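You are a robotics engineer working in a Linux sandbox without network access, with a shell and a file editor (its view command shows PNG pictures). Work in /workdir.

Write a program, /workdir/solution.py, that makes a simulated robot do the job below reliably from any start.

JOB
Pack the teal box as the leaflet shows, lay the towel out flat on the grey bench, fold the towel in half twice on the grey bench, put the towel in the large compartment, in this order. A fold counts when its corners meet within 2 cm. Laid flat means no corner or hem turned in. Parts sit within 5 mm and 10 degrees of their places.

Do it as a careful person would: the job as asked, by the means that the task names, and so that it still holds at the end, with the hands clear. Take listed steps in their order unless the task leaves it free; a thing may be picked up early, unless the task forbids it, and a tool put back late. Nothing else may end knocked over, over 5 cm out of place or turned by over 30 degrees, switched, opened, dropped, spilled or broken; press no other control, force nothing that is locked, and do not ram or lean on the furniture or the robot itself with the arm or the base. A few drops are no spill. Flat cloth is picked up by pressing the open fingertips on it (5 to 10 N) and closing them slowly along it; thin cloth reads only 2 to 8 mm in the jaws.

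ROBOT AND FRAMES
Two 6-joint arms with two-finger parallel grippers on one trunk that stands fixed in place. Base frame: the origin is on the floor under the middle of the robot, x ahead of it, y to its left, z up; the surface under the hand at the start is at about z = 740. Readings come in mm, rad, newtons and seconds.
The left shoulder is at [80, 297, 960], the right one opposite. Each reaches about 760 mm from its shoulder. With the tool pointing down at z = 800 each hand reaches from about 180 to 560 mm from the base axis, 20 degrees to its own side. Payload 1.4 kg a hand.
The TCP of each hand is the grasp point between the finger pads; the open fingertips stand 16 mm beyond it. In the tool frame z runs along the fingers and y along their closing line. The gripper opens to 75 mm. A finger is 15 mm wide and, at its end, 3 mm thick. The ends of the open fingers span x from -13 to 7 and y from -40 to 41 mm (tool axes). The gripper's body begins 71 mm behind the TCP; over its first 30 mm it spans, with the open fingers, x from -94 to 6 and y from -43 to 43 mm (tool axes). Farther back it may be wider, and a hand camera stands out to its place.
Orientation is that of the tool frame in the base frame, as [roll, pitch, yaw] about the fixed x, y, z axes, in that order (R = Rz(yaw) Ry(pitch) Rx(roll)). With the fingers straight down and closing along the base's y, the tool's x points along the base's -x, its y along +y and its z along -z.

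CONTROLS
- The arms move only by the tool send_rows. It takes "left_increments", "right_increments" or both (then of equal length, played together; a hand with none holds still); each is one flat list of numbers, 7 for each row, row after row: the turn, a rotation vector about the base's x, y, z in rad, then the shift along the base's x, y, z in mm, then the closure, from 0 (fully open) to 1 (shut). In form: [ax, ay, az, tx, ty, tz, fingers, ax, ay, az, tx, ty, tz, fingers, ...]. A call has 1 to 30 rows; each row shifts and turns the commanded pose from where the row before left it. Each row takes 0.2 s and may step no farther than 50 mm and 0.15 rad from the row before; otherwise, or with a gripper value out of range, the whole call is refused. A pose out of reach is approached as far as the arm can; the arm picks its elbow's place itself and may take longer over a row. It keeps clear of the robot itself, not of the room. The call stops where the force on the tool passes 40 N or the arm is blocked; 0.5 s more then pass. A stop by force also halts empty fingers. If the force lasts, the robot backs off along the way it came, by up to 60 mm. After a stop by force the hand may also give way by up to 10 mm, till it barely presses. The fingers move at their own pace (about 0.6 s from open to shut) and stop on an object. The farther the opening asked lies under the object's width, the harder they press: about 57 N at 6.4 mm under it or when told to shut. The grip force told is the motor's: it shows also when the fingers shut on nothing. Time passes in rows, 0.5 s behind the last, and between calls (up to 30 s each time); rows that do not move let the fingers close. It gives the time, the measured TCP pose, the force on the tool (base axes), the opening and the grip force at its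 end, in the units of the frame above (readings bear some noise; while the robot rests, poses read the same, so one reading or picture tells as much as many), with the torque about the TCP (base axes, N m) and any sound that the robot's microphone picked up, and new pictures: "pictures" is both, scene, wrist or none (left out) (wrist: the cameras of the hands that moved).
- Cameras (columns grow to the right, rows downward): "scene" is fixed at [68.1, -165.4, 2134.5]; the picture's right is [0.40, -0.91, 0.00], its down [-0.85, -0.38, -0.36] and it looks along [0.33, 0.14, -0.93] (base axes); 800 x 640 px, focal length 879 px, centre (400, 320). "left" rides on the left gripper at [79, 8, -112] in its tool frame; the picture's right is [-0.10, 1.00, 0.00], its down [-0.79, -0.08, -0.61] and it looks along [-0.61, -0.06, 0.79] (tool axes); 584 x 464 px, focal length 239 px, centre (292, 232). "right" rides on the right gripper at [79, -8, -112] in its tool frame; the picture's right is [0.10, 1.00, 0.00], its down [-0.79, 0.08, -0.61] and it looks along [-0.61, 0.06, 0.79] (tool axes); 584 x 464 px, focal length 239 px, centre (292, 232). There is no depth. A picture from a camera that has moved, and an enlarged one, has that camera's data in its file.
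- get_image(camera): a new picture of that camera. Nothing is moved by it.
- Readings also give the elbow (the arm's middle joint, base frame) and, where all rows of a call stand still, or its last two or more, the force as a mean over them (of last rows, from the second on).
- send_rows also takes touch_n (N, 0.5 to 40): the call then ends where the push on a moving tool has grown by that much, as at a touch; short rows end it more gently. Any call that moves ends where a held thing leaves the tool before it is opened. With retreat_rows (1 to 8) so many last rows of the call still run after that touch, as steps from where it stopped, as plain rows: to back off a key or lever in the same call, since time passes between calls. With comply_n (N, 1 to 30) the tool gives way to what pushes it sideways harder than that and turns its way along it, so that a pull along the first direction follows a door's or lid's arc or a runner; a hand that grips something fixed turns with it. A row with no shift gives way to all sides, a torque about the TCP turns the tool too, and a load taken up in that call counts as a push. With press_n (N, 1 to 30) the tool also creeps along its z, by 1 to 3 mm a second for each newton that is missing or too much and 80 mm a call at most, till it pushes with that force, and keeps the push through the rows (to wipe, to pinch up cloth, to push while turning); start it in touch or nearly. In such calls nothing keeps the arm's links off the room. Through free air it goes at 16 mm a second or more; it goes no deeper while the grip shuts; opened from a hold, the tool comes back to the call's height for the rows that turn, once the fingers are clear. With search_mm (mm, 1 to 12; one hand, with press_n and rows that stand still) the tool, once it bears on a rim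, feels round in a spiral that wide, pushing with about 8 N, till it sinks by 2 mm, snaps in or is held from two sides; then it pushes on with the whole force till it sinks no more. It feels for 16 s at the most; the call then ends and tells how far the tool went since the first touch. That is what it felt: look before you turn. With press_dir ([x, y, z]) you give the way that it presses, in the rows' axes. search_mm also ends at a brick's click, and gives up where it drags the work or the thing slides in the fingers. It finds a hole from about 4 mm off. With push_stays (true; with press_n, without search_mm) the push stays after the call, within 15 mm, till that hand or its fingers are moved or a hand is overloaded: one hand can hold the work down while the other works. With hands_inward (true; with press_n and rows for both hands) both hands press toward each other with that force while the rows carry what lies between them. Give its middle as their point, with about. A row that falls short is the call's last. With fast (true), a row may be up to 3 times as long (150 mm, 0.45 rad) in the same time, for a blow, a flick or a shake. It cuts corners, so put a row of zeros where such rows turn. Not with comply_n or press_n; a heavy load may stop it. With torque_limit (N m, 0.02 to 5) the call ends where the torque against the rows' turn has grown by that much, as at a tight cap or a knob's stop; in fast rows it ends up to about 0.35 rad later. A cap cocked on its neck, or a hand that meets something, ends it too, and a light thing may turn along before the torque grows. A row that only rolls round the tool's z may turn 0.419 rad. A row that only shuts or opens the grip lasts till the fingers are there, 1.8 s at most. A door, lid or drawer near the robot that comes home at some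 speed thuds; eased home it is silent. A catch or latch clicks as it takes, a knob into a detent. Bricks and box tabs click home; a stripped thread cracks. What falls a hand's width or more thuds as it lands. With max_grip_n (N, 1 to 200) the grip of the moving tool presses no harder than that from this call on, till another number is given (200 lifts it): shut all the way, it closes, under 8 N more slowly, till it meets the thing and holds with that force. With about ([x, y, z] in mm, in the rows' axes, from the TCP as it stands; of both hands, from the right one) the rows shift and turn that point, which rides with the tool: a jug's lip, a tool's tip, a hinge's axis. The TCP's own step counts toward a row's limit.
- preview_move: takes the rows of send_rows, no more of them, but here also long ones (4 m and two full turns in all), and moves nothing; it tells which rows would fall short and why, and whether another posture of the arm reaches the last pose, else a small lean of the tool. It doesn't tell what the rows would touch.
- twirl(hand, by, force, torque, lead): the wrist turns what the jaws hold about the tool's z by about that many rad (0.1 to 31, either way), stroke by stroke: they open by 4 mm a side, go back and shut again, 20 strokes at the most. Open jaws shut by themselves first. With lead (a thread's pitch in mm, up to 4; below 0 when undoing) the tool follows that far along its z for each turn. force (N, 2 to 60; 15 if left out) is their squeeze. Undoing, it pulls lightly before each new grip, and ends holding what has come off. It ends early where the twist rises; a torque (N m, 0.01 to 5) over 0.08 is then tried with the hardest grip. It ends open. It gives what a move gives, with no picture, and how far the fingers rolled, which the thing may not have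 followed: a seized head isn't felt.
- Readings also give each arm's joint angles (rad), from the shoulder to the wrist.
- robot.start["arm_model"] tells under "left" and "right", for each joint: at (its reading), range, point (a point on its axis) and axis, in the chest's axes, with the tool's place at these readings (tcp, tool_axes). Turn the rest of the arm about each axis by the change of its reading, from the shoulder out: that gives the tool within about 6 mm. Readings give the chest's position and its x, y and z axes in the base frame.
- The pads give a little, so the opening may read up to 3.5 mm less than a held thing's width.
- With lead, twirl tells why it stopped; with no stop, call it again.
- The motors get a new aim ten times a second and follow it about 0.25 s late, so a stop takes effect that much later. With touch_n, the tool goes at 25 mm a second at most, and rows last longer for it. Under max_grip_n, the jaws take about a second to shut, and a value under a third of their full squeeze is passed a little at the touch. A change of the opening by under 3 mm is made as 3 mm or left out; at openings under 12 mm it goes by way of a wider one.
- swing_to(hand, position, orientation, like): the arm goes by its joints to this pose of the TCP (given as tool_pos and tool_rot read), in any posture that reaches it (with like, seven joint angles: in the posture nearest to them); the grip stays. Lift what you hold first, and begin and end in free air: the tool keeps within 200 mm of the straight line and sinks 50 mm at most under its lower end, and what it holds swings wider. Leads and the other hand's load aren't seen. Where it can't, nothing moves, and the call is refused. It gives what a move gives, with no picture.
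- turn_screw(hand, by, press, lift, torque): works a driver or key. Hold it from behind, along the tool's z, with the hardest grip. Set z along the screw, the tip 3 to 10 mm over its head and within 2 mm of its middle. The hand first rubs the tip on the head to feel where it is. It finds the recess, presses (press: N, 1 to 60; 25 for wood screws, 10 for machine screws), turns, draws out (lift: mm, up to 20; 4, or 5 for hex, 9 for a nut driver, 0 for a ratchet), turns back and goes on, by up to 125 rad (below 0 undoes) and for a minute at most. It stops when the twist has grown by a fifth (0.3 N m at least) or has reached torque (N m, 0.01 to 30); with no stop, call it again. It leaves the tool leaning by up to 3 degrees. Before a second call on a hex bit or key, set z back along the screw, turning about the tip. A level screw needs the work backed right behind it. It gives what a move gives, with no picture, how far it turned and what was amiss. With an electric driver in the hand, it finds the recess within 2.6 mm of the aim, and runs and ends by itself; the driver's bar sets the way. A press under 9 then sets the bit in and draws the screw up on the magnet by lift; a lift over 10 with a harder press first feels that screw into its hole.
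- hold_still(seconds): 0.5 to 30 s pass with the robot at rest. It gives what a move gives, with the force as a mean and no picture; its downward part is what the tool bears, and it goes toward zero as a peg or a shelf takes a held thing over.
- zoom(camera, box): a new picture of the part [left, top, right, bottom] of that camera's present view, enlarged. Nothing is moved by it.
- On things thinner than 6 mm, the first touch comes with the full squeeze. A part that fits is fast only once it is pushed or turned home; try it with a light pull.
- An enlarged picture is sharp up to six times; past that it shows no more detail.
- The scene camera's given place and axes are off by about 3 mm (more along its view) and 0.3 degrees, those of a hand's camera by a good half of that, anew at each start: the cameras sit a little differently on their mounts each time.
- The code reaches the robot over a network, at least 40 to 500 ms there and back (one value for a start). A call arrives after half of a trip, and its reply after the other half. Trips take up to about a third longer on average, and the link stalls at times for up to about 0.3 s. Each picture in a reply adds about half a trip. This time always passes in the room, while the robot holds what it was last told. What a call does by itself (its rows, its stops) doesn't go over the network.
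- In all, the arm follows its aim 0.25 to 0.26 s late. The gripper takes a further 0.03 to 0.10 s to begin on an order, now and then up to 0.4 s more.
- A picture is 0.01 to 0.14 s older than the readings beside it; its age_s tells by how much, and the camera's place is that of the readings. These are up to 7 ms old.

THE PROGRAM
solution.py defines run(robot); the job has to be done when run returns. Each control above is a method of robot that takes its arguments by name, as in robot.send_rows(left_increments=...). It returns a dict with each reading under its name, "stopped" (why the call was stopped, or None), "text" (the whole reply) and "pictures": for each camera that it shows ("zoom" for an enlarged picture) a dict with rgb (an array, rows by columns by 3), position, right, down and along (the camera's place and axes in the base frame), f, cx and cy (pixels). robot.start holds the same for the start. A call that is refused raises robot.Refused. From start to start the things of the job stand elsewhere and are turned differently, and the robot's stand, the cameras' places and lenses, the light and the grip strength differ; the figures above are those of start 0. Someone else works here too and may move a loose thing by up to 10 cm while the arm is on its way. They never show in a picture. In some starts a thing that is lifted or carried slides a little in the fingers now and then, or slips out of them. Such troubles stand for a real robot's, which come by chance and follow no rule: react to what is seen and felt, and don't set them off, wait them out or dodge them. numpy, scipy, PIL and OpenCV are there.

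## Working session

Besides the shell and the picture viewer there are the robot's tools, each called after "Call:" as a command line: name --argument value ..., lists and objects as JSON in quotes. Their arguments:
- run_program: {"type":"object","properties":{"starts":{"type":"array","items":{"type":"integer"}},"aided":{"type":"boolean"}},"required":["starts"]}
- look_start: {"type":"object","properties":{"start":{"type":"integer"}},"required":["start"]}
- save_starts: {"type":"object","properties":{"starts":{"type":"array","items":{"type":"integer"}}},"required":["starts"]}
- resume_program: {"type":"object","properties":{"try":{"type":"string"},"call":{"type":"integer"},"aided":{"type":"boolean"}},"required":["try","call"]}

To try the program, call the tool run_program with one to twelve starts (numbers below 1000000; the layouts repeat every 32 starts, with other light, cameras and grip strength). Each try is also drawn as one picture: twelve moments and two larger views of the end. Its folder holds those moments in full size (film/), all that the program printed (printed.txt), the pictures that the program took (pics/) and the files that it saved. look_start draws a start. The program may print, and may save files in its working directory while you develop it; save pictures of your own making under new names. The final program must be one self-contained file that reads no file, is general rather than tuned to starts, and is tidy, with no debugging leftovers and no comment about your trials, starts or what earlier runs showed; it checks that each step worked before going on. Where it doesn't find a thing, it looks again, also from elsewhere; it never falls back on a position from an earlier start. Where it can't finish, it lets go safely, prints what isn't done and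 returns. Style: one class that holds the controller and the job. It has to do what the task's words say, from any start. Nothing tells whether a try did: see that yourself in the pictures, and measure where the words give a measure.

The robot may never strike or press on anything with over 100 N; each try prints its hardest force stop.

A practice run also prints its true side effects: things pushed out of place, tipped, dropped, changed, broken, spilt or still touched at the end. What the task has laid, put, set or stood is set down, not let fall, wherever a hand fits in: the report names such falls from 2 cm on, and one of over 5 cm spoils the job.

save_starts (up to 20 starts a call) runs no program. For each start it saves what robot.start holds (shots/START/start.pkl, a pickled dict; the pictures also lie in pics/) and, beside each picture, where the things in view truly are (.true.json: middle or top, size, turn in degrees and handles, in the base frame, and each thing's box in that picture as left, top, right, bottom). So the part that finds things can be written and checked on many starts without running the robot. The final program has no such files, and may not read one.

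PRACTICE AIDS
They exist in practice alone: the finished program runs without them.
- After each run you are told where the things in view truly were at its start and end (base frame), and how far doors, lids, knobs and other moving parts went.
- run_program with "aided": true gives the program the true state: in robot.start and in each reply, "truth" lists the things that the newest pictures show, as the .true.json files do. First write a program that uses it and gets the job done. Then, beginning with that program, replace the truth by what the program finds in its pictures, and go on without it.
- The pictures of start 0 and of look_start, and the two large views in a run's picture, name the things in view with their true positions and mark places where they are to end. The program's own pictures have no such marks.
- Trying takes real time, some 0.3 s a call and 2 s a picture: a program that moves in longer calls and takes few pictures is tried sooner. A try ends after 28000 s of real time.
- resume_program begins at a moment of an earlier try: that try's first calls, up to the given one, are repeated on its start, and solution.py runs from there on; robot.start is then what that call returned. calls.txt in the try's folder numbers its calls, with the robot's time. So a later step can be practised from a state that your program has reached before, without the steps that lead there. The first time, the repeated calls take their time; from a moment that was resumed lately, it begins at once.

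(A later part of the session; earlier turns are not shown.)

```bash
cd /workdir && cat src/a_head.py src/b_geom.py src/e_ctl.py
```

```text
"""Pack the bath gift box, then lay out, fold and stow the towel.

Lengths are in mm and angles in rad. A pose is a 4 x 4 matrix in the base frame, as the scene
camera sees it. The arms' readings are corrected with what the hand cameras see of the box.
"""
import collections
import contextlib
import itertools
from types import SimpleNamespace as Record

import cv2
import numpy as np

DEG = np.pi / 180
UP = np.array([0.0, 0.0, 1.0])
HANDS, SIDES = ('left', 'right'), {'left': 1, 'right': -1}
BENCH = 740.0

# The robot.
OPEN, GRIP_FORCE = 75.0, {'inlay': 22.0, 'bottle': 35.0, 'soap': 35.0}
FRICTION_LAG = np.array([0.3, 1.25, 0.9, 0.85, 0.85, 0.75]) * DEG
JOINT_GIVE = np.array([0.4, 0.07, 0.04, 0.04, 0.2, 0.15])
GIVE_RANGE = np.array([0.35, 3.0, 3.0, 3.0, 0.9, 0.9]) * DEG
STEADY = np.array([0.05, 0.06, 0.07, 0.1, 0.12, 0.2]) * DEG
PLATE_FRONT, PLATE_SIDE, PLATE_BOTTOM, PLATE_TOP = 157.0, 432.0, 795.0, 856.0
FINGER_OUTLINE = [(7, 16, 3), (-7, 16, 3), (7, 4, 5), (-13, 4, 5), (7, -10, 8), (-21, -10, 8),
                  (7, -25, 11), (-31, -25, 11), (7, -40, 14), (-45, -40, 14), (7, -55, 18),
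                  (-66, -55, 18)]
HOVER, TRAVEL_HEIGHT, SPARE, HIGH_REACH = 70.0, 885.0, 14.0, 670.0
TIP = np.array([0.0, 0.0, 16.0])
# How far off the joint readings, the arm's base and the hand camera's mount may be.
ARM_DOUBT = np.r_[np.array([0.7, 0.7, 1.0, 3.0, 3.0, 3.0]) * DEG, 8, 8, 6, 1.7, 1.7, 1.7]

# The map of the bench.
MAP_CORNER, MAP_CELL, MAP_SHAPE = np.array([60.0, -750.0]), 2.5, (320, 600)

# The gift set. In the box's and the inlay's frame x points to the far wall and y to the left.
BOX_SIZE, WALL, FLOOR = (302.0, 206.0, 36.0), 3.0, 4.0
DIVIDER_X, SMALL_X, LARGE_X = 53.5, 101.5, -48.0
SIZES = {'inlay': (90.0, 197.0, 20.0), 'bottle': (26.0, 26.0, 64.0), 'soap': (24.0, 42.0, 44.0)}
BAND = 4.5
HOLE_SIZES = {'bottle': (29.0, 29.0), 'soap': (27.0, 45.0)}
LEAFLET = {
    'red': ('bottle', 21.5, -70.5),
    'green': ('bottle', 21.5, -23.5),
    'blue': ('bottle', 21.5, 23.5),
    'orange': ('bottle', 21.5, 70.5),
    'cream': ('soap', -21.5, -63.0),
    'pink': ('soap', -21.5, 0.0),
    'purple': ('soap', -21.5, 63.0),
}
# Colours as log(red / green), log(blue / green), once the picture is white-balanced.
COLOURS = {
    'red': (0.68, 0.08), 'green': (-0.46, -0.24), 'blue': (-0.24, 0.47), 'orange': (0.58, -0.5),
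    'cream': (0.065, -0.16), 'pink': (0.4, 0.15), 'purple': (0.41, 0.68), 'gold': (0.17, -0.7),
    'teal': (-0.8, 0.05), 'towel': (0.49, 0.21),
}

# The towel: its side, one layer's thickness, what it reads in the jaws, the push to pinch it.
TOWEL, LAYER, THINNEST, TWO_LAYERS, PINCH_FORCE = 300.0, 6.0, 1.5, 6.8, 7.0
# Laying it down by a hem: the share of the way gone, and the hem's height.
LAYING = [(0.0, 320), (0.02, 295), (0.1, 262), (0.2, 228), (0.4, 165), (0.63, 95), (0.8, 45),
          (0.9, 22), (1.0, 11)]
# Flat, folded once and twice: least and most size, and how far a corner may be from square.
FOLDED_SIZES = [((291, 291), (312, 312), 13), ((138, 288), (165, 316), 18),
                ((135, 135), (172, 172), 24)]


# ---------------------------------------------------------------- geometry

def unit(v):
    return v / (np.linalg.norm(v, axis=-1, keepdims=True) + 1e-12)


def rotation(vector):
    return cv2.Rodrigues(np.array(vector, float))[0]


def rotation_vector(matrix):
    axis = (matrix - matrix.T)[[2, 0, 1], [1, 2, 0]] / 2
    cosine = (np.trace(matrix) - 1) / 2
    if cosine < -0.9:
        return cv2.Rodrigues(np.ascontiguousarray(matrix))[0].ravel()
    return unit(axis) * np.arctan2(np.linalg.norm(axis), cosine)


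def pose(position=(0, 0, 0), turn=None):
    result = np.eye(4)
    result[:3, 3] = position
    if turn is not None:
        result[:3, :3] = turn
    return result


def level_pose(x, y, z, yaw=0.0):
    return pose((x, y, z), rotation(UP * yaw))


def tool_pose(position, yaw, tilt=0.0):
    """The tool with its fingers down, leaning by tilt toward the heading yaw."""
    return pose(position, rotation(UP * yaw) @ rotation((0, -tilt, 0)) @ np.diag([-1.0, 1, -1]))


def heading(vector):
    return np.arctan2(vector[1], vector[0])


def wrap(angle):
    return (angle + np.pi) % (2 * np.pi) - np.pi


def lined_up(direction, yaw):
    """The heading along or against a direction, whichever is nearer to yaw."""
    return yaw + wrap(2 * (heading(direction) - yaw)) / 2


def transform(frame, points):
    return np.asarray(points, float) @ frame[:3, :3].T + frame[:3, 3]


def shifted(frame, shift):
    return pose(frame[:3, 3] + shift, frame[:3, :3])


def nudged(frame, step):
    """The pose turned about its origin by step[:3] and shifted by step[3:], in base axes."""
    return pose(frame[:3, 3] + step[3:], rotation(step[:3]) @ frame[:3, :3])


def gap(target, frame):
    """The step that nudges frame to target."""
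    return np.r_[rotation_vector(target[:3, :3] @ frame[:3, :3].T), target[:3, 3] - frame[:3, 3]]


def line(start, end, step=30.0, turn=0.1):
    """Poses on the straight way from start (left out) to end."""
    way = gap(end, start)
    count = int(np.ceil(max(np.linalg.norm(way[3:]) / step, np.linalg.norm(way[:3]) / turn, 1)))
    return [nudged(start, way * (i + 1) / count) for i in range(count)]


def rectangle(x, y, length, width, z):
    signs = np.array([(-1, -1, 0), (1, -1, 0), (1, 1, 0), (-1, 1, 0)])
    return (x, y, z) + signs * (length / 2, width / 2, 0)


def ring(radius, z, count=24):
    angles = np.arange(count) * 2 * np.pi / count
    return np.c_[radius * np.cos(angles), radius * np.sin(angles), np.full(count, z)]


def block_corners(centre, half):
    return np.array(centre) + np.array(list(itertools.product((-1, 1), repeat=3))) * half


def along_outline(corners, spacing, closed=True):
    """Evenly spaced points on a polygon and its direction at each."""
    corners = np.vstack([corners, corners[:1]]) if closed else np.asarray(corners)
    sides = np.diff(corners, axis=0)
    ends = np.r_[0, np.cumsum(np.linalg.norm(sides, axis=1))]
    at = np.arange(spacing / 2, ends[-1], spacing)
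    side = np.searchsorted(ends, at) - 1
    directions = unit(sides[side])
    return corners[side] + directions * (at - ends[side])[:, None], directions


def jacobian(function, x, step=1e-4):
    """How the pose function(x) is nudged by each element of x."""
    here = function(x)
    return np.array([gap(function(x + step * e), here) / step for e in np.eye(len(x))]).T


# ---------------------------------------------------------------- kinematics

def measure_arm(model, chest):
    """Link lengths and joint ranges out of the robot's own arm model."""
    joints = [0, 1, 3, 4, 5, 6]
    points = np.array(model['point'])[joints] + chest
    axes = unit(np.array(model['axis'])[joints])
    upper, lower = points[2] - points[1], points[3] - points[2]
    wrist = points[4] + axes[4] * ((points[3] - points[4]) @ axes[4])
    return Record(
        base=np.r_[points[0, :2], points[1, 2]],
        side=np.sign(axes[0, 2]),
        limits=np.array(model['range'])[joints],
        lengths=np.linalg.norm([(points[1] - points[0]) * (1, 1, 0), upper, lower,
                                wrist - points[3]], axis=1),
        straight=model['at'][3] - np.arccos(unit(upper) @ unit(lower)),
        reach=np.array(model['tool_axes']) @ (np.array(model['tcp']) + chest - wrist))


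def forward(arm, q):
    """The tool's pose at the joint angles q."""
    out = np.array([np.cos(q[0]), arm.side * np.sin(q[0]), 0])
    pitches = np.array([np.pi / 2, q[1], q[1] + q[2] - arm.straight, q[1] + q[2] + q[3]])
    links = np.outer(np.sin(pitches), out) + np.outer(np.cos(pitches), UP)
    swing, roll = arm.side * (np.pi / 2 - q[4]), arm.side * q[5]
    across = np.array([-out[1], out[0], 0])
    z = links[3] * np.cos(swing) + across * np.sin(swing)
    x0 = out * np.cos(pitches[3]) - UP * np.sin(pitches[3])
    y0 = across * np.cos(swing) - links[3] * np.sin(swing)
    axes = np.array([x0 * np.cos(roll) + y0 * np.sin(roll),
                     y0 * np.cos(roll) - x0 * np.sin(roll), z]).T
    return pose(arm.base + arm.lengths @ links + axes @ arm.reach, axes)


def inverse(arm, tools):
    """Joint angles for one tool pose or an array of them; a straight elbow where out of reach."""
    x, z = tools[..., :3, 0], tools[..., :3, 2]
    wrist = tools[..., :3, 3] - tools[..., :3, :3] @ arm.reach - arm.base
    yaw = np.arctan2(wrist[..., 1], wrist[..., 0])
    out = np.stack([np.cos(yaw), np.sin(yaw), 0 * yaw], -1)
    swing = np.arcsin(np.clip(np.cross(out, z)[..., 2], -1, 1))
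    pitch = np.arctan2((z * out).sum(-1), z[..., 2]) % (2 * np.pi)
    offset, upper, lower, link = arm.lengths
    ahead = np.hypot(wrist[..., 0], wrist[..., 1]) - offset - link * np.sin(pitch)
    above = wrist[..., 2] - link * np.cos(pitch)
    cosine = (ahead ** 2 + above ** 2 - upper ** 2 - lower ** 2) / (2 * upper * lower)
    bend = np.arccos(np.clip(cosine, -1, 1))
    shoulder = (np.arctan2(ahead, above)
                - np.arctan2(lower * np.sin(bend), upper + lower * np.cos(bend)))
    elbow = bend + arm.straight
    x0 = out * np.cos(pitch)[..., None] - UP * np.sin(pitch)[..., None]
    roll = np.arctan2((np.cross(x0, x) * z).sum(-1), (x0 * x).sum(-1))
    return np.stack([arm.side * yaw, shoulder, elbow, pitch - shoulder - elbow,
                     np.pi / 2 - arm.side * swing, arm.side * roll], -1)


def joints_for(arm, tools):
    """Joint readings at which the tool truly has these poses."""
    tools = np.array(tools)
    tools[..., :3, 3] -= arm.errors[6:9]
    return inverse(arm, tools) - arm.errors[:6]


def give(lead):
    """How far a motor's reading runs ahead of its joint when the command leads by this much."""
    return JOINT_GIVE * np.clip(lead, -GIVE_RANGE, GIVE_RANGE)


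def within_limits(arm, q):
    return np.clip(q, arm.limits[:, 0] + 0.01, arm.limits[:, 1] - 0.01)


def slack(arm, q):
    """How far the joints are from their nearest end, or the elbow from being straight."""
    ends = np.minimum(q - arm.limits[:, 0], arm.limits[:, 1] - q).min(-1)
    return np.minimum(ends, (q[..., 2] - arm.straight - 0.2) / 3)


def tip_line(arm, start, end, count):
    """Tool poses that take the fingertips straight from start to end while the joints turn evenly."""
    tips = np.linspace(transform(start, TIP), transform(end, TIP), count + 1)
    joints = np.linspace(*joints_for(arm, [start, end]), count + 1) + arm.errors[:6]
    return [pose(tip, forward(arm, q)[:3, :3]) @ pose(-TIP) for tip, q in zip(tips[1:], joints[1:])]


def plate_block():
    """The plate that the arms stand on, as a block (frame, centre, half size)."""
    return (pose(), (0, 0, (PLATE_TOP + PLATE_BOTTOM) / 2),
            (PLATE_FRONT + 3, PLATE_SIDE, (PLATE_TOP - PLATE_BOTTOM) / 2))


def hand_points(opening):
    """Points on the outside of the hand and its camera, in the tool frame."""
    fingers = [(x, side * (opening / 2 + share * thick), z) for x, z, thick in FINGER_OUTLINE
               for side in (-1, 1) for share in (0, 1)]
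    body = itertools.product((6, -27, -60, -94), np.linspace(-56, 56, 8), (-71, -105))
    camera = block_corners((86, 0, -121), (15, 22, 15))
    boom = [(x, 0, -118) for x in (25, 45, 65)] + [(86, 0, -100), (104, 0, -121)]
    wrist = [(-44 + 45 * np.cos(a), 45 * np.sin(a), -165) for a in np.arange(8) * np.pi / 4]
    return np.vstack([fingers, list(body), camera, boom, wrist, [(-135, 0, -175)]])


def hand_blocks(tool, opening):
    """The hand as blocks (frame, centre, half size) that hide things from a camera."""
    fingers = [(tool, (x, side * (opening / 2 + thick), z), (wide, thick + 1, long))
               for x, z, wide, thick, long in ((-2, 4, 10, 3, 13), (-14, -28, 22, 7, 19),
                                               (-43, -59, 50, 12, 12)) for side in (-1, 1)]
    return fingers + [(tool, (-44, 0, -125), (52, 62, 55))]


# ---------------------------------------------------------------- the things' shapes

def new_thing(name, kind, frame=None):
    return Record(name=name, kind=kind, pose=frame, seated=False)


def body_points(kind):
    """Points whose convex hull is the coloured body of a bottle or a soap."""
    if kind == 'bottle':
        return np.vstack([ring(11.5, -32), ring(13, -30), ring(13, 14), ring(9, 19.5)])
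    inner = block_corners((0, 0, 0), np.array(SIZES['soap']) / 2 - 2.5)
    directions = [d for d in itertools.product((0, 1), repeat=3) if any(d)]
    return np.vstack([inner + 2.5 * np.sign(inner) * unit(np.array(d)) for d in directions])


def cap_points():
    return np.vstack([ring(8.5, 20.5), ring(8.5, 30.5), ring(7.3, 32)])


def solid_blocks(thing):
    """A thing as blocks (frame, centre, half size); a part's body comes first."""
    if thing.kind == 'box':
        length, width, height = np.array(BOX_SIZE) / 2
        blocks = [((x, 0, height), (WALL / 2, width, height))
                  for x in (WALL / 2 - length, DIVIDER_X, length - WALL / 2)]
        blocks += [((0, side * (width - WALL / 2), height), (length, WALL / 2, height))
                   for side in (-1, 1)]
        blocks.append(((0, 0, FLOOR / 2), (length, width, FLOOR / 2)))
    elif thing.kind == 'bottle':
        blocks = [((0, 0, -7), (12.5, 12.5, 25)), ((0, 0, 25), (8.5, 8.5, 7))]
    else:
        blocks = [((0, 0, 0), np.array(SIZES[thing.kind]) / 2)]
    return [(thing.pose, centre, half) for centre, half in blocks]


def hidden(points, eye, blocks):
    """Which points the blocks hide from the eye."""
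    result = np.zeros(len(points), bool)
    for frame, centre, half in blocks:
        origin = (eye - frame[:3, 3]) @ frame[:3, :3] - centre
        rays = (points - eye) @ frame[:3, :3] + 1e-9
        a, b = (-np.array(half) - origin) / rays, (np.array(half) - origin) / rays
        enter, leave = np.minimum(a, b).max(1), np.maximum(a, b).min(1)
        result |= (enter < leave) & (leave > 0) & (enter < 0.99)
    return result


def outlines(thing, view):
    """The thing's edges in groups (points, directions, colour), with that colour on their left."""
    def silhouette(corners):
        pixels = project(view, transform(thing.pose, corners)).astype(np.float32)
        hull = cv2.convexHull(pixels, clockwise=True, returnPoints=False).ravel()
        return np.hstack(along_outline(corners[hull], 1.5))

    def lines(polygons, spacing):
        return np.vstack([np.zeros((0, 6))] + [
            np.hstack(along_outline(corners, spacing, len(corners) > 2)) for corners in polygons])

    eye = transform(np.linalg.inv(thing.pose), view.pose[:3, 3])
    if thing.kind == 'box':
        length, width, height = BOX_SIZE
        rim = rectangle(0, 0, length, width, height)
        teal = [rectangle(0, 0, length - 2 * WALL, width - 2 * WALL, height)[::-1]]
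        teal += [np.array([a, b]) - UP * height * ((eye - a) @ np.cross(b - a, UP) > 0)
                 for a, b in zip(rim, np.roll(rim, -1, 0))]
        divider = rectangle(DIVIDER_X, 0, WALL, width - 2 * WALL, height)
        groups = [(lines(teal, 5), 'teal'), (lines([divider], 6), 'white')]
    elif thing.kind == 'inlay':
        length, width, height = SIZES['inlay']
        loops = [rectangle(x, y, *HOLE_SIZES[kind], height / 2)[::-1]
                 for kind, x, y in LEAFLET.values()]
        groups = [(lines(loops + [rectangle(0, 0, length, width, height / 2)], 3.5), 'white')]
    elif thing.kind == 'bottle':
        body, cap = silhouette(body_points('bottle')), silhouette(cap_points())
        free = ~hidden(body[:, :3], eye, [(pose(), (0, 0, 26), (9, 9, 7))])
        beyond = cap[:, :3] + 40 * unit(cap[:, :3] - eye)
        neck = hidden(beyond, eye, [(pose(), (0, 0, -7), (10.5, 10.5, 25))]) & (eye[2] > 20)
        groups = [(body[free], thing.name), (cap[neck] * (1, 1, 1, -1, -1, -1), thing.name)]
    else:
        body, half, band = silhouette(body_points('soap')), np.array(SIZES['soap']) / 2, []
        for axis, side in itertools.product((0, 2), (-1, 1)):
            normal = np.eye(3)[axis] * np.sign(eye[axis])
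            if unit(eye - half * normal) @ normal > 0.3:
                run = np.cross(normal, (0, side, 0)) * (half[2 - axis] - 3)
                band.append(half * normal + (0, side * BAND, 0) + np.array([-run, run]))
        groups = [(body[np.abs(body[:, 1]) > BAND + 3], thing.name), (lines(band, 2.5), 'gold')]
    return [(transform(thing.pose, edges[:, :3]), edges[:, 3:] @ thing.pose[:3, :3].T, colour)
            for edges, colour in groups]


class Setback(Exception):
    """A step did not go as meant; the job looks at the bench again and goes on from there."""


class GiftPacker:
    def __init__(self, robot):
        self.robot, start = robot, robot.start
        self.things = {name: new_thing(name, name) for name in ('box', 'inlay')}
        self.things.update({name: new_thing(name, entry[0]) for name, entry in LEAFLET.items()})
        self.box, self.inlay = self.things['box'], self.things['inlay']
        self.scene, self.scene_lift = make_view(start['pictures']['scene']), 0.0
        self.cloth, self.ground = np.zeros((2, *MAP_SHAPE), bool)
        self.arms = {}
        for hand in HANDS:
            arm = measure_arm(start['arm_model'][hand], np.array(start['chest position']))
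            vars(arm).update(hand=hand, errors=np.zeros(12), doubt=np.diag(ARM_DOUBT ** 2),
                             residual=pose(), lag=FRICTION_LAG.copy(), opening=OPEN, held=None,
                             calibrated=False)
            self.arms[hand] = arm
        self.read(start)
        for hand, arm in self.arms.items():
            arm.command = arm.q
            view = make_view(start['pictures'][hand])
            arm.mount, arm.gains = np.linalg.inv(forward(arm, arm.q)) @ view.pose, view.gains
        self.obstacles, self.folds, self.last_grip = None, None, None
        self.tries, self.misses = collections.Counter(), 0
        self.truth = None  #dbg

    # ------------------------------------------------------------ moving

    def read(self, reply):
        self.reply = reply
        for hand, arm in self.arms.items():
            roll, pitch, yaw = reply[hand + '_tool_rot']
            turn = rotation(UP * yaw) @ rotation((0, pitch, 0)) @ rotation((roll, 0, 0))
            arm.q = inverse(arm, pose(reply[hand + '_tool_pos'], turn))
            arm.width = reply[hand + '_width']

    @staticmethod
    def modelled_tool(arm, errors):
        q = arm.q + errors[:6] - give(arm.command - arm.q)
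        return shifted(forward(arm, q), errors[6:9])

    def tool(self, arm):
        """Where the tool truly is."""
        return self.modelled_tool(arm, arm.errors) @ arm.residual

    def anchor(self, arm):
        """Make the commanded pose known again, by commanding the pose that is read."""
        arm.command = arm.q
        with contextlib.suppress(self.robot.Refused):
            self.read(self.robot.swing_to(
                hand=arm.hand, position=self.reply[arm.hand + '_tool_pos'],
                orientation=self.reply[arm.hand + '_tool_rot'],
                like=self.reply[arm.hand + '_joint angles']))

    @staticmethod
    def commands(arm, path):
        """Joint commands that run ahead of a path of true poses by what friction holds back."""
        q, commands = arm.q, []
        lead = np.clip(arm.command - q, -arm.lag - DEG, arm.lag + DEG)
        for wanted in joints_for(arm, np.array(path) @ np.linalg.inv(arm.residual)):
            step = wanted + give(lead) - q
            moving = np.abs(step) > STEADY
            loaded = lead * np.sign(step) > 0.5 * arm.lag
            far = np.minimum(np.abs(step) / (3 * DEG), 1)
            fresh = np.sign(step) * arm.lag * (0.85 + 0.15 * far)
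            lead = lead + moving * np.where(loaded, far, 1) * (fresh - lead)
            q = np.where(moving, wanted + give(lead), q)
            commands.append(within_limits(arm, q + lead))
        return commands

    def rows(self, commands, rest=0):
        """The increments for each hand that play these joint commands together."""
        count = max(len(steps) for steps in commands.values())
        rows = {hand: [] for hand in commands}
        for i in range(count + rest):
            pairs = {}
            for hand, steps in commands.items():
                arm = self.arms[hand]
                steps = [arm.command, *steps]
                pairs[hand] = [forward(arm, steps[min(k, len(steps) - 1)]) for k in (i, i + 1)]
            ways = {hand: gap(after, before) for hand, (before, after) in pairs.items()}
            parts = 1 + int(max(max(np.linalg.norm(way[:3]) / 0.148, np.linalg.norm(way[3:]) / 49.5)
                                for way in ways.values()))
            for hand, way in ways.items():
                rows[hand] += [[*way / parts, 1 - self.arms[hand].opening / OPEN]] * parts
        return {hand: np.array(listed) for hand, listed in rows.items()}

    def play(self, commands, rest, options):
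        """Send the joint commands; returns whether all of them were played."""
        rows = self.rows(commands, rest)
        for first in range(0, max(len(listed) for listed in rows.values()), 30):
            self.read(self.robot.send_rows(
                **{hand + '_increments': listed[first:first + 30].ravel().tolist()
                   for hand, listed in rows.items()}, **options))
            stopped = self.reply['stopped']
            if stopped or any('reach' in key for key in self.reply):
                self.note('halt', stopped, [v for k, v in self.reply.items() if 'reach' in k])  #dbg
                for hand in commands:
                    self.anchor(self.arms[hand])
                if stopped:
                    raise Setback(f'the arm was stopped: {stopped}')
                return False
        return True

    def drive(self, commands, rest=0, **options):
        """Play joint commands; where the arm falls a little short of one, go on with the next."""
        before = {hand: self.arms[hand].q for hand in commands}
        for _ in range(5):
            if self.play(commands, rest, options):
                break
            away = {hand: [np.linalg.norm(forward(self.arms[hand], q)[:3, 3]
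                                          - forward(self.arms[hand], self.arms[hand].q)[:3, 3])
                           for q in steps] for hand, steps in commands.items()}
            if all(distances[-1] < 15 for distances in away.values()):
                return
            commands = {hand: steps[min(np.argmin(away[hand]) + 2, len(steps) - 1):]
                        for hand, steps in commands.items()}
        else:
            raise Setback('the arm does not reach that far')
        for hand, steps in commands.items():
            arm = self.arms[hand]
            last = steps[-1] - (steps[-3] if len(steps) > 2 else before[hand])
            arm.command = steps[-1]
            lead = (arm.command - arm.q) * np.sign(last)
            sound = (np.abs(last) > DEG) & (np.abs(arm.q - before[hand]) > 3 * DEG) & (rest > 0)
            arm.lag += 0.15 * sound * np.clip(lead - arm.lag, -0.4 * DEG, 0.4 * DEG)

    def move(self, paths, rest=1, **options):
        """Take the tools along paths of true poses, given by hand."""
        self.drive({hand: self.commands(self.arms[hand], path) for hand, path in paths.items()},
                   rest, **options)

    def set_fingers(self, openings, rest=0, **options):
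        for hand, opening in openings.items():
            self.arms[hand].opening = float(np.clip(opening, 0, OPEN))
        self.drive({hand: [self.arms[hand].command] for hand in openings}, rest, **options)

    def glide(self, arm, target, step=12.0):
        self.move({arm.hand: line(self.tool(arm), target, step)})

    def approach(self, arm, target, tolerance, point=(0, 0, 0), back=12 * UP, tries=4):
        """Come down until a point that rides with the tool is right over its place.

        Friction makes the tool miss alike each time, so it comes again, aiming off by that much.
        Returns this offset.
        """
        offset = np.zeros(3)
        for attempt in range(tries):
            if attempt:
                self.move({arm.hand: line(self.tool(arm), shifted(target, offset + back), 8)}, 0)
            self.glide(arm, shifted(target, offset), 6)
            error = transform(target, point) - transform(self.tool(arm), point)
            self.note('approach', error)  #dbg
            offset = offset + 0.6 * error
            if np.linalg.norm(error * (1, 1, 0.4)) < tolerance:
                break
        return offset

    def route(self, arm, target, start=None):
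        """A path to the target that rises first, crosses above the things and then comes down."""
        start = self.tool(arm) if start is None else start
        ends = [shifted(end, UP * max(TRAVEL_HEIGHT - end[2, 3], 0)) for end in (start, target)]
        a, b = joints_for(arm, ends)
        path, last = line(start, ends[0], 25), ends[0]
        for share in np.linspace(0, 1, 120)[1:-1]:
            tool = shifted(forward(arm, a + share * (b - a) + arm.errors[:6]), arm.errors[6:9])
            tool[2, 3] = max(tool[2, 3], TRAVEL_HEIGHT)
            tool[0, 3] = min(tool[0, 3], max(ends[0][0, 3], ends[1][0, 3], 450))
            if len(line(last, tool, 36, 0.105)) > 1:
                path.append(last := tool)
        return path + [ends[1]] + line(ends[1], target, 20)

    def travel(self, targets):
        for hand in targets:
            self.arms[hand].residual = pose()
        self.move({hand: self.route(self.arms[hand], target) for hand, target in targets.items()})

    def park(self, hands=HANDS):
        """Swing the arms out to the sides, clear of the scene camera's view of the work."""
        targets = {}
        for hand in hands:
            arm = self.arms[hand]
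            yaw = np.sign(arm.base[1]) * 75 * DEG
            spot = transform(level_pose(*arm.base[:2], 0, yaw), (300, 0, 960))
            if np.linalg.norm(self.tool(arm)[:3, 3] - spot) > 60:
                targets[hand] = tool_pose(spot, yaw, 10 * DEG)
        if targets:
            self.travel(targets)

    def feasible(self, arm, path):
        """Whether the robot itself finds every pose of the path in reach."""
        poses = [forward(arm, within_limits(arm, q)) for q in [arm.command, *joints_for(arm, path)]]
        rows = [value for before, after in zip(poses, poses[1:])
                for value in (*gap(after, before), 1 - arm.opening / OPEN)]
        reply = self.robot.preview_move(**{arm.hand + '_increments': [float(v) for v in rows]})
        self.note('preview', reply['text'][:400])  #dbg
        return 'fall short' not in reply['text']

    def note(self, *words):  #dbg
        with open('log.txt', 'a') as f:  #dbg
            print(f"{self.reply['t']:.0f}", *[np.round(w, 2) if isinstance(w, (np.ndarray, float, np.floating)) or (isinstance(w, list) and w and isinstance(w[0], float)) else w for w in words], file=f)  #dbg
```

```bash
cd /workdir && cat src/g_pack.py src/f_see.py
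```

```text
    # ------------------------------------------------------------ packing

    def goal(self, thing):
        if thing is self.inlay:
            return self.box.pose @ pose((SMALL_X, 0, FLOOR + SIZES['inlay'][2] / 2))
        kind, x, y = LEAFLET[thing.name]
        return self.inlay.pose @ pose((x, y, (SIZES[kind][2] - SIZES['inlay'][2]) / 2))

    def is_seated(self, thing):
        """Whether a thing is in its recess; a part that is halfway in slides home by itself."""
        error = np.linalg.inv(self.goal(thing)) @ thing.pose
        turn = np.arccos(np.clip(abs(error[2, 2]), 0, 1))
        if thing.kind != 'bottle':
            along = error[0, 0] if thing is self.inlay else abs(error[0, 0])
            turn = max(turn, np.arccos(np.clip(along, -1, 1)))
        self.note('seat', thing.name, error[:3, 3], turn / DEG)  #dbg
        height, angle = (5, 3 * DEG) if thing is self.inlay else (10, 8 * DEG)
        return np.hypot(*error[:2, 3]) < 4.5 and abs(error[2, 3]) < height and turn < angle

    def relays(self, thing, heights, upright):
        """Free places to set a thing down on the way, so as to take a better hold of it."""
        half = np.array(SIZES[thing.kind]) / 2
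        if thing is self.inlay:
            ways = [level_pose(0, 0, half[2], yaw * DEG) for yaw in range(0, 360, 30)]
            states = [self.box.pose @ level_pose(DIVIDER_X, side * 84, BOX_SIZE[2] + half[2], yaw)
                      for side in (-1, 1) for yaw in (-np.pi / 2, np.pi / 2)]
        else:
            ways = [way for way in resting_poses(thing.kind) if way[2, 2] > 0.5 or not upright]
            states = [self.box.pose @ shifted(way, (LARGE_X + x, y, FLOOR))
                      for way in ways for x in (-40, 30) for y in (-40, 40)]
        body = np.array(list(itertools.product(*(np.linspace(-h, h, 2 + int(h / 9)) for h in half))))
        taken = np.where(self.ground, grown(heights, 12), np.inf)
        spots = np.argwhere(taken[::14, ::14] <= BENCH) * 14 * MAP_CELL + MAP_CORNER
        states += [shifted(way, (x, y, BENCH)) for way in ways for x, y in spots
                   if x > PLATE_FRONT + 80]
        return [state for state in states
                if heights_at(taken if state[2, 3] < BENCH + half.max() + 1 and self.support(*state[:2, 3]) == BENCH
                              else heights, transform(state, body)).max()
                <= transform(state, body)[:, 2].min() + 1]

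    def plan(self, thing, barred):
        """The first move of the cheapest way to bring a thing to its place.

        The first states are the thing's pose and, as the closing fingers turn a soap square to
        them, poses a little askew from it. The goal follows, then places to regrasp from.
        """
        options = grasps(thing.kind)
        heights = height_map(self.known(), self.cloth, thing)
        maps = [(heights, 1.0, np.inf), (grown(heights, 2.5), 1.0, 8.0),
                (grown(heights, 7.5), 2.5, 1.5)]
        skews = np.array([0, 12, -12, 24, -24] if thing.kind == 'soap' else [0]) * DEG
        for effort, limit in enumerate((5, 20, np.inf)):
            states = [nudged(thing.pose, np.r_[UP * skew, 0, 0, 0]) for skew in skews]
            states += [self.goal(thing)] + (self.relays(thing, heights, effort == 1) if effort else [])
            costs, twins = (np.concatenate(part, 1) for part in zip(*(
                grasp_costs(arm, states, thing.kind, options, maps, SPARE)
                for arm in self.arms.values())))
            costs[:len(skews)] += 5 * np.abs(skews)[:, None]
            for state, column in barred:
                costs[state, column] = np.inf
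            total, route = cheapest_route(costs, np.tile([3 + g.cost for g in options], 2), len(skews))
            self.note('plan', thing.name, len(states), total - 3, route and [(HANDS[c // len(options)], int(c % len(options)), int(a), states[b][:3, 3].round().tolist(), round(heading(states[b][:, 0]) / DEG)) for c, a, b in route])  #dbg
            if total - 3 < limit:
                column, source, state = route[0]
                grasp = options[column % len(options)]
                before = np.linalg.inv(states[source]) @ twins[source, column]
                return Record(arm=self.arms[HANDS[column // len(options)]], key=(source, column),
                              skew=np.r_[UP * skews[source], 0, 0, 0], grasp=before @ grasp.tool,
                              width=grasp.width, final=state == len(skews),
                              place=twins[state, column] @ np.linalg.inv(before))
        raise Setback(f'no hand reaches the {thing.name}')

    def plan_in_reach(self, thing):
        """A move that the robot's own preview accepts as well."""
        barred = set()
        while True:
            move = self.plan(thing, barred)
            margin = np.array([-6, 0, -3]) * (len(barred) < 16)
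            target = nudged(thing.pose, move.skew) @ move.grasp
            above = shifted(target, lift_of(target))
            path = self.route(move.arm, above)
            path = path[::max(len(path) // 8, 1)] + [above, target, shifted(target, margin)]
            if self.feasible(move.arm, path):
                return move
            barred.add(move.key)

    def pick(self, thing, move):
        arm, grasp, width, meant = move.arm, move.grasp, move.width, thing.pose
        arm.opening = min(width + SPARE + 6 * (thing is self.inlay) + 30 * abs(move.skew[2]), OPEN)
        target = nudged(thing.pose, move.skew) @ grasp
        lift = lift_of(target)
        self.travel({arm.hand: shifted(target, lift)})
        resting = np.abs(thing.pose[2, :3]).max() > 0.995
        doubt = spread(0.3, 3, 3, 0.5) if resting else spread(4, 4, 3, 3)
        for share in (0.38, 0.0):
            _, shares = self.look(arm, {thing.name: doubt}, learn=share > 0)
            if shares.get(thing.name, 0) < 0.3 + share / 3 or np.linalg.norm(gap(thing.pose, meant)[3:]) > 9:
                thing.pose = None
                raise Setback(f'the {thing.name} is not where it was')
            target = shifted(nudged(thing.pose, move.skew) @ grasp, share * lift)
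            self.approach(arm, target, 4.0 if share else 2.5, back=0.2 * lift)
        self.set_fingers({arm.hand: 0}, 3, max_grip_n=GRIP_FORCE[thing.kind])
        self.note('grip', arm.width, self.reply[arm.hand + '_gripper_force'])  #dbg
        if not -5 < arm.width - width < 4:
            raise Setback(f'the fingers did not get hold of the {thing.name}')
        # The pads centre the thing between them and turn it square to them.
        error = gap(np.linalg.inv(self.tool(arm)) @ target, pose())
        seat = nudged(pose(), error * (0, 1, 0, 1, 0, 1)) @ np.linalg.inv(grasp)
        arm.held = Record(thing=thing, pose=seat, expected=seat, width=arm.width, doubt=JUST_GRIPPED,
                          home=self.tool(arm) @ seat)
        self.look(arm)
        arm.held.expected, arm.held.doubt = arm.held.pose, CARRIED
        self.glide(arm, shifted(self.tool(arm), lift), 10)

    def carry_to(self, arm, frame, step=5.0):
        """Bring the held thing to a pose; returns how far it stays off."""
        self.glide(arm, frame @ np.linalg.inv(arm.held.pose), step)
        return (self.tool(arm) @ arm.held.pose)[:3, 3] - frame[:3, 3]

    def insert(self, arm, thing, turn):
        """Lower the held thing into its place, guided by the hand camera."""
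        loose = {'box': SHOVED, 'inlay': spread(0.01, 0.2, 0.5, 0.01)}
        half = np.array(SIZES[thing.kind]) / 2

        def at(height, shift=0.0, lean=0.0):
            tilt = rotation(np.array([3.5, -8, 0]) * lean * DEG)
            return self.goal(thing) @ pose((shift, shift, height) - half, tilt) @ pose(half) @ turn

        if thing is self.inlay:
            # It goes in by one lowered corner, which the box's walls then guide.
            high, low, foot = (54, 3, 1), (38, 3, 1), -half
            stages = [(27, 3, 1), (26, -1.5, 1), (25, -1.5, 0.7), (23, -1, 0.35), (17, -0.5), (9,)]
        else:
            high, low, foot, stages = (40,), (24,), -half * UP, [(13,)]
        for _ in range(5):
            for _ in range(4):
                if 'box' not in self.look(arm, loose)[1]:
                    raise Setback('the box is not where it was')
                if np.linalg.norm(gap(thing.pose, at(*high))[3:] * (1, 1, 0.5)) < 6:
                    break
                self.carry_to(arm, at(*high), 10)
            offset = self.approach(arm, at(*low) @ np.linalg.inv(arm.held.pose), 1.3,
                                   transform(arm.held.pose @ np.linalg.inv(turn), foot))
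            for stage in stages:
                off = self.carry_to(arm, shifted(at(*stage), offset), 4) + offset
                self.note('stage', stage, off, self.reply[arm.hand + '_ft_force'])  #dbg
            if off[2] < 5:
                off = self.carry_to(arm, at(0), 4)
                self.note('stage', 0, off, self.reply[arm.hand + '_ft_force'])  #dbg
                self.look(arm, loose)
                if np.linalg.norm(gap(thing.pose, at(0))[3:]) < 7 and thing.pose[2, 2] ** 2 > 0.98:
                    return
            self.note('not in', gap(thing.pose, self.goal(thing)))  #dbg
            rise = at(*high)[2, 3] - (self.tool(arm) @ arm.held.pose)[2, 3]
            self.glide(arm, shifted(self.tool(arm), UP * rise), 6)
        raise Setback(f'the {thing.name} does not go into its place')

    def set_down(self, arm, frame):
        self.travel({arm.hand: shifted(frame @ np.linalg.inv(arm.held.pose), UP * HOVER)})
        for height, step in ((16, 10), (0, 4)):
            self.look(arm)
            off = self.carry_to(arm, shifted(frame, UP * height), step)
        if off[2] > 1:
            self.carry_to(arm, shifted(frame, -2 * UP))

    def let_go(self, arm):
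        """Open the fingers just enough and draw the hand up."""
        if arm.held:
            arm.held.thing.pose = self.tool(arm) @ arm.held.pose if self.holds(arm) else None
        arm.held = None
        if arm.opening < arm.width - 3:
            self.set_fingers({arm.hand: arm.width + 11}, 2)
        tool = self.tool(arm)
        if tool[2, 3] < TRAVEL_HEIGHT - 40:
            self.move({arm.hand: line(tool, shifted(tool, lift_of(tool) * 0.3), 6)
                       + line(shifted(tool, lift_of(tool) * 0.3), shifted(tool, lift_of(tool)), 15)})

    def put_back(self, arm):
        """Free a hand; what it still holds goes back to where it came from."""
        for _ in range(2):
            with contextlib.suppress(Setback):
                if self.holds(arm):
                    self.set_down(arm, arm.held.home)
                break
        with contextlib.suppress(Setback):
            self.let_go(arm)

    def advance(self, thing):
        """Make one move with a thing: into its place, or to where that can be done from."""
        move = self.plan_in_reach(thing)
        arm, turn = move.arm, np.linalg.inv(self.goal(thing)) @ move.place
        self.pick(thing, move)
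        if not move.final:
            self.set_down(arm, move.place)
            self.let_go(arm)
            return
        self.travel({arm.hand: shifted(move.place @ np.linalg.inv(arm.held.pose), UP * HOVER)})
        self.insert(arm, thing, turn)
        self.let_go(arm)
        thing.pose, thing.seated = self.goal(thing) @ turn, True
        _, shares = self.look(arm, {'box': SHOVED, thing.name: spread(1.5, 2, 0.7, 3)})
        thing.seated = shares.get(thing.name, 0) > 0.35 and self.is_seated(thing)

    def pack(self):
        """Bring the inlay and then the parts to their places, until a look finds them all there."""
        attempts = collections.Counter()
        while True:
            name = 'box'
            try:
                self.survey()
                missing = [key for key in ('inlay', *LEAFLET) if not self.things[key].seated]
                if not missing:
                    return
                name = min(missing, key=lambda key: (key != 'inlay', attempts[key] // 5))
                for arm in self.arms.values():
                    if not arm.calibrated:
                        self.calibrate(arm)
                        self.survey()
                thing = self.things[name]
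                if thing.pose is None and not self.look_around(lambda view: self.find(view, thing)):
                    raise Setback(f'the {name} is not in sight')
                self.advance(thing)
            except Setback as setback:
                print(setback)
                self.note('SETBACK', setback)  #dbg
                for arm in self.arms.values():
                    self.put_back(arm)
            attempts[name] += 1
            if attempts[name] > 10:
                raise Setback(f'the {name} is not in its place')

    # ------------------------------------------------------------ seeing

    def scene_view(self, points=None):
        """A picture of the scene camera, enlarged so that it just holds the points."""
        if points is None:
            view = self.scene = make_view(self.robot.get_image(camera='scene')['pictures']['scene'])
        else:
            pixels, whole = project(self.scene, points), self.scene.size
            size = whole * np.clip(((pixels.max(0) - pixels.min(0)) / whole).max(), 1 / 6, 1)
            low = np.clip((pixels.max(0) + pixels.min(0) - size) / 2, 0, whole - size)
            reply = self.robot.zoom(camera='scene', box=[round(v) for v in (*low, *(low + size))])
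            view = make_view(reply['pictures']['zoom'], self.scene.gains)
            self.truth = reply.get('truth')  #dbg
        view.pose[2, 3] += self.scene_lift
        return view

    def known(self, but=None):
        return [thing for thing in self.things.values() if thing.pose is not None and thing is not but]

    def relocate(self, thing, frame):
        """Note a thing's new pose; what is seated in it goes along."""
        for other in self.known(thing):
            if other.seated and thing in (self.box, self.inlay):
                other.pose = frame @ np.linalg.inv(thing.pose) @ other.pose
        thing.pose = frame

    def support(self, x, y):
        """The level that a part rests on at this place, or None off the bench."""
        local = transform(np.linalg.inv(self.box.pose), (x, y, BENCH))
        if local[1] > BOX_SIZE[1] / 2 + 60 or not PLATE_FRONT - 30 < x < self.box.pose[0, 3] + 430:
            return None
        if (np.abs(local[:2]) > np.array(BOX_SIZE[:2]) / 2).any():
            return BENCH
        return BENCH + FLOOR + SIZES['inlay'][2] * (self.inlay.seated and local[0] > DIVIDER_X)

    def track(self, view, thing, frame, doubt, tries=1):
        """Fit a thing near the given pose; returns the share of its edges found, and its pose."""
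        blocks = [block for other in self.known(thing) for block in solid_blocks(other)]
        reach = np.clip(8 * view.focal / np.linalg.norm(frame[:3, 3] - view.pose[:3, 3]), 5, 14)
        fit = register(view, [new_thing(thing.name, thing.kind, frame)], [doubt], blocks=blocks,
                       reach=reach, tries=tries)
        self.note('track', thing.name, fit.counts[0], fit.shares[0], fit.poses[0][:3, 3], gap(fit.poses[0], frame)[3:])  #dbg
        return fit.shares[0] * (fit.counts[0] >= 25), fit.poses[0]

    def sightings(self, view, thing):
        """Fits of a thing in a picture: where it was, then where it may have got to."""
        if thing.pose is not None:
            yield self.track(view, thing, thing.pose, spread(0.01, 2, 2, 0.01))
        if thing.kind == 'box':
            score, frame = detect_box(view)
        elif thing.kind == 'inlay':
            score, frame = max((detect_inlay(view, BENCH + lift) for lift in (0, BOX_SIZE[2])),
                               key=lambda match: match[0])
        else:
            score, frame = detect_part(view, thing, self.support)
        self.note('find', thing.name, float(score))  #dbg
        if score > (0.4 if thing.kind == 'inlay' else 0.1):
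            yield self.track(view, thing, frame, spread(0.01, 5, 4, 0.01), 3)
            if thing is not self.box:
                share, frame = self.track(view, thing, frame, spread(15, 8, 6, 10), 25)
                yield share - 0.15, frame

    def find(self, view, thing):
        """Look for a thing in a picture, and note its pose if it is there."""
        best, found = 0.4 if thing.kind in ('box', 'inlay') else 0.55, None
        for share, frame in self.sightings(view, thing):
            if share > best:
                best, found = share + 0.05, frame
            if best > 0.85:
                break
        if found is not None and thing.pose is None:
            thing.pose = found
        elif found is not None:
            self.relocate(thing, found)
        return found is not None

    def confirm(self, view, thing):
        """Whether the picture shows a thing in its place."""
        if thing is self.box or not (thing is self.inlay or self.inlay.seated):
            return False
        share, frame = self.track(view, thing, self.goal(thing), spread(0.01, 1, 1, 0.01))
        if share > (0.5 if thing.seated else 0.8):
            thing.pose, thing.seated = frame, True
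        return share > (0.5 if thing.seated else 0.8)

    def find_box(self):
        """Find the box, and by its size in the picture how high the scene camera truly is."""
        if not self.look_around(lambda view: self.find(view, self.box)):
            raise Setback('the teal box is not in sight')
        view = self.scene_view(transform(self.box.pose, block_corners((0, 0, 20), (200, 150, 30))))
        share, frame = self.track(view, self.box, self.box.pose, spread(0.01, 1, 6, 6), 4)
        if share > 0.7:
            self.scene_lift += BENCH - frame[2, 3]
            self.box.pose = shifted(frame, UP * (BENCH - frame[2, 3]))
            self.scene_view()

    def survey(self):
        """With the arms aside, find where everything is now."""
        self.park()
        if self.box.pose is None:
            self.find_box()
        area = block_corners((65, -200, 30), (255, 320, 30))
        view = self.scene_view(transform(self.box.pose, area))
        lost = []
        for thing in self.things.values():
            if not self.confirm(view, thing) and not self.find(view, thing):
                lost += [] if thing.seated else [thing]
            elif thing.seated:
                thing.seated = self.is_seated(thing)
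        if lost:
            whole = self.scene_view()
            lost = [thing for thing in lost if not self.find(whole, thing)]
        if self.box in lost:
            raise Setback('the teal box is not in sight')
        for thing in lost:
            thing.pose = None
        self.cloth = cloth_map(view, 'towel', self.known())
        self.ground |= footprint(np.vstack([
            transform(frame, block_corners(centre, half)) for thing in self.known()
            for frame, centre, half in solid_blocks(thing)]))

    def camera(self, arm, errors):
        return self.modelled_tool(arm, errors) @ pose(errors[9:]) @ arm.mount

    def hand_view(self, arm, gains=None):
        reply = self.robot.get_image(camera=arm.hand)
        view = make_view(reply['pictures'][arm.hand], gains)
        self.truth = reply.get('truth')  #dbg
        view.pose = self.tool(arm) @ pose(arm.errors[9:]) @ arm.mount
        ride(view, hand_blocks(self.tool(arm), arm.width))
        return view

    def look(self, arm, loose=None, learn=False, tries=1):
        """Correct the tool's pose by what its camera sees, and the poses of the loose things.

        Returns the picture and, for each thing in it, the share of its edges that was found.
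        """
        view, loose = self.hand_view(arm), loose or {}
        if arm.held:
            self.see_hold(arm, view)
        view.pose = self.camera(arm, arm.errors)
        slopes = jacobian(lambda errors: self.camera(arm, errors), arm.errors)
        doubt = slopes @ arm.doubt @ slopes.T + spread(0.3, 0.3, 1.0, 0.8)
        things = self.known(arm.held and arm.held.thing)
        spreads = [loose.get(thing.name, spread(0.01, 0.15, 0.4, 0.01) if thing.kind in ('box', 'inlay')
                             else spread(0.3, 1.5, 0.7, 0.5)) for thing in things]
        for tries in (tries, tries + 8):
            fit = register(view, things, spreads, doubt, reach=8 if tries == 1 else 14, tries=tries)
            if (fit.shares > 0.45)[fit.counts >= 25].all():
                break
        shares = {thing.name: share for thing, share, count in zip(things, fit.shares, fit.counts)
                  if count >= 25}
        self.note('look', arm.hand, fit.step / np.r_[DEG, DEG, DEG, 1, 1, 1], {t.name: (int(c), round(float(s), 2)) for t, s, c in zip(things, fit.shares, fit.counts) if c})  #dbg
        if fit.shares @ fit.counts < max(0.4 * fit.counts.sum(), 50):
            return view, {}
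        view.pose = nudged(view.pose, fit.step)
        if learn:
            gain = arm.doubt @ slopes.T @ np.linalg.inv(doubt)
            arm.errors = arm.errors + gain @ fit.step
            arm.doubt = arm.doubt - gain @ (doubt - fit.covariance) @ gain.T
        tool = view.pose @ np.linalg.inv(pose(arm.errors[9:]) @ arm.mount)
        arm.residual = np.linalg.inv(self.modelled_tool(arm, arm.errors)) @ tool
        for thing, frame in zip(things, fit.poses):
            if thing.name in loose and shares.get(thing.name, 0) > 0.3:
                self.relocate(thing, frame)
        if arm.held:
            arm.held.thing.pose = tool @ arm.held.pose
        self.overlay(view, self.known())  #dbg
        return view, shares

    def overlay(self, view, things):  #dbg
        import os, pickle; os.makedirs('ov', exist_ok=True)  #dbg
        name = f"ov/{self.reply['t']:06.1f}"  #dbg
        T = {t['name'].split()[0]: t for t in self.truth or [] if t['name'].endswith(('bottle', 'soap', 'inlay'))}  #dbg
        for a in self.arms.values():  #dbg
            if a.held and a.held.thing.name in T and 'foam' in T and self.inlay.seated:  #dbg
                h = a.held.thing; self.note('TRUE', h.name, h.pose[:3, 3] - self.inlay.pose[:3, 3] - np.subtract(T[h.name]['centre'], T['foam']['centre']), T[h.name]['centre'][2], T[h.name]['tilt'], np.degrees(np.arccos(abs(h.pose[2, 2]))))  #dbg
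        im = cv2.resize(np.uint8(np.clip(view.image[:, :, ::-1] * 1.15, 0, 255)), None, fx=2, fy=2)  #dbg
        for t in things:  #dbg
            blocks = [b for o in things if o is not t for b in solid_blocks(o)] + [(view.pose @ f, c, h) for f, c, h in view.riders[:7]]  #dbg
            for p, d, c in outlines(t, view):  #dbg
                for u in project(view, p[~hidden(p, view.pose[:3, 3], blocks)]):  #dbg
                    if np.abs(u).max() < 2000: cv2.circle(im, tuple(np.int32(u * 32 + 8)), 12, (0, 255, 255), -1, shift=4)  #dbg
        cv2.imwrite(name + '.jpg', im)  #dbg

    @staticmethod
    def holds(arm):
        return arm.held is not None and abs(arm.width - arm.held.width) < 6

    def see_hold(self, arm, view):
        """Measure how the held thing sits in the fingers; it may have slid."""
        held, tool = arm.held, self.tool(arm)
        if not self.holds(arm):
            raise Setback(f'the {held.thing.name} slipped out of the fingers')
        thing = new_thing(held.thing.name, held.thing.kind, tool @ held.expected)
        blocks = [block for other in self.known(held.thing) for block in solid_blocks(other)]
        fit = register(view, [thing], [held.doubt], blocks=blocks)
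        self.note('hold', fit.counts[0], fit.shares[0], gap(fit.poses[0], thing.pose) / np.r_[DEG, DEG, DEG, 1, 1, 1], arm.width)  #dbg
        if fit.shares[0] < 0.6:
            swivel = np.r_[tool[:3, 1], np.cross(tool[:3, 1], thing.pose[:3, 3] - tool[:3, 3])]
            loose = held.doubt + np.outer(swivel, swivel) * (9 * DEG) ** 2 + spread(0, 0, 0, 7)
            slid = register(view, [thing], [loose], blocks=blocks, tries=14)
            self.note('slid?', slid.counts[0], slid.shares[0], gap(slid.poses[0], thing.pose) / np.r_[DEG, DEG, DEG, 1, 1, 1], slid.score, fit.score)  #dbg
            if slid.shares[0] > max(fit.shares[0] + 0.25, 0.55) and slid.score > fit.score + 15:
                fit, held.expected = slid, np.linalg.inv(tool) @ slid.poses[0]
        if fit.shares[0] > 0.4:
            held.pose = np.linalg.inv(tool) @ fit.poses[0]
        thing.pose = tool @ held.pose
        ride(view, [(frame, centre, np.add(half, 1.5)) for frame, centre, half in solid_blocks(thing)])

    def lookouts(self, arm, spots):
        """Tool poses, in reach and above everything, from which the camera sees one of the spots."""
        found, far = [], 450 if self.box.pose is None else self.box.pose[0, 3] + 150
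        for spot, turn, tilt in itertools.product(spots, range(-60, 61, 30), (-10, 10, 30, 45)):
            yaw = heading(spot - arm.base) + turn * DEG
            sight = tool_pose((0, 0, 0), yaw, (tilt + 20) * DEG)[:3, 2]
            tool = tool_pose(spot, yaw, tilt * DEG)
            tool = shifted(tool, -270 * sight - tool[:3, :3] @ arm.mount[:3, 3])
            tool[2, 3] = max(tool[2, 3], TRAVEL_HEIGHT + 10)
            if PLATE_FRONT + 100 < tool[0, 3] < far and slack(arm, joints_for(arm, tool)) > 8 * DEG:
                found.append(tool)
        return found

    def calibrate(self, arm, pictures=5):
        """Learn how far the arm's readings are off, from the poses where that is least known."""
        def doubt_at(tool):
            posed = Record(**{**vars(arm), 'q': joints_for(arm, tool), 'command': joints_for(arm, tool)})
            slopes = jacobian(lambda errors: self.camera(posed, errors), arm.errors)
            return np.diag(slopes @ arm.doubt @ slopes.T) @ np.repeat([150 ** 2, 1], 3)

        def in_sight(tool):
            view = Record(pose=tool @ arm.mount, focal=1.0, centre=np.zeros(2))
            slopes = project(view, marks)
            return np.sum((np.abs(slopes[:, 0]) < 1.1) & (-0.9 < slopes[:, 1]) & (slopes[:, 1] < -0.15)
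                          & (np.linalg.norm(marks - view.pose[:3, 3], axis=1) < 450))

        marks = [thing.pose[:3, 3] for thing in self.known() if thing is not self.box]
        marks = np.vstack([marks, transform(self.box.pose, along_outline(
            rectangle(0, 0, *BOX_SIZE), 100)[0])])
        tools = sorted(self.lookouts(arm, marks), key=in_sight, reverse=True)
        tools = [tool for tool in tools if in_sight(tool) >= 0.4 * in_sight(tools[0])]
        learned = 0
        for _ in range(min(pictures + 4, len(tools))):
            choice = np.argmax([doubt_at(tool) for tool in tools]) if learned else 0
            self.travel({arm.hand: tools.pop(choice)})
            learned += bool(self.look(arm, learn=True, tries=(16, 4, 2, 1)[min(learned, 3)])[1])
            self.note('errors', arm.errors / np.r_[[DEG] * 6, [1] * 6], np.sqrt(np.diag(arm.doubt)) / np.r_[[DEG] * 6, [1] * 6])  #dbg
            if learned == pictures:
                break
        if not learned:
            raise Setback(f'the {arm.hand} hand camera does not find the box')
        arm.calibrated = True

    def look_around(self, sought):
        """What sought finds in a whole picture of the scene or, failing that, of a hand camera."""
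        found = sought(self.scene_view())
        for hand, x, y in itertools.product(HANDS, (300, 500), (-100, 100, 300)):
            if found:
                break
            arm = self.arms[hand]
            tools = self.lookouts(arm, [np.array([x, y * SIDES[hand], BENCH])])
            if tools:
                self.park([other for other in HANDS if other != hand])
                self.travel({hand: max(tools, key=lambda tool: slack(arm, joints_for(arm, tool)))})
                found = sought(self.hand_view(arm, arm.gains))
        self.park()
        return found
```

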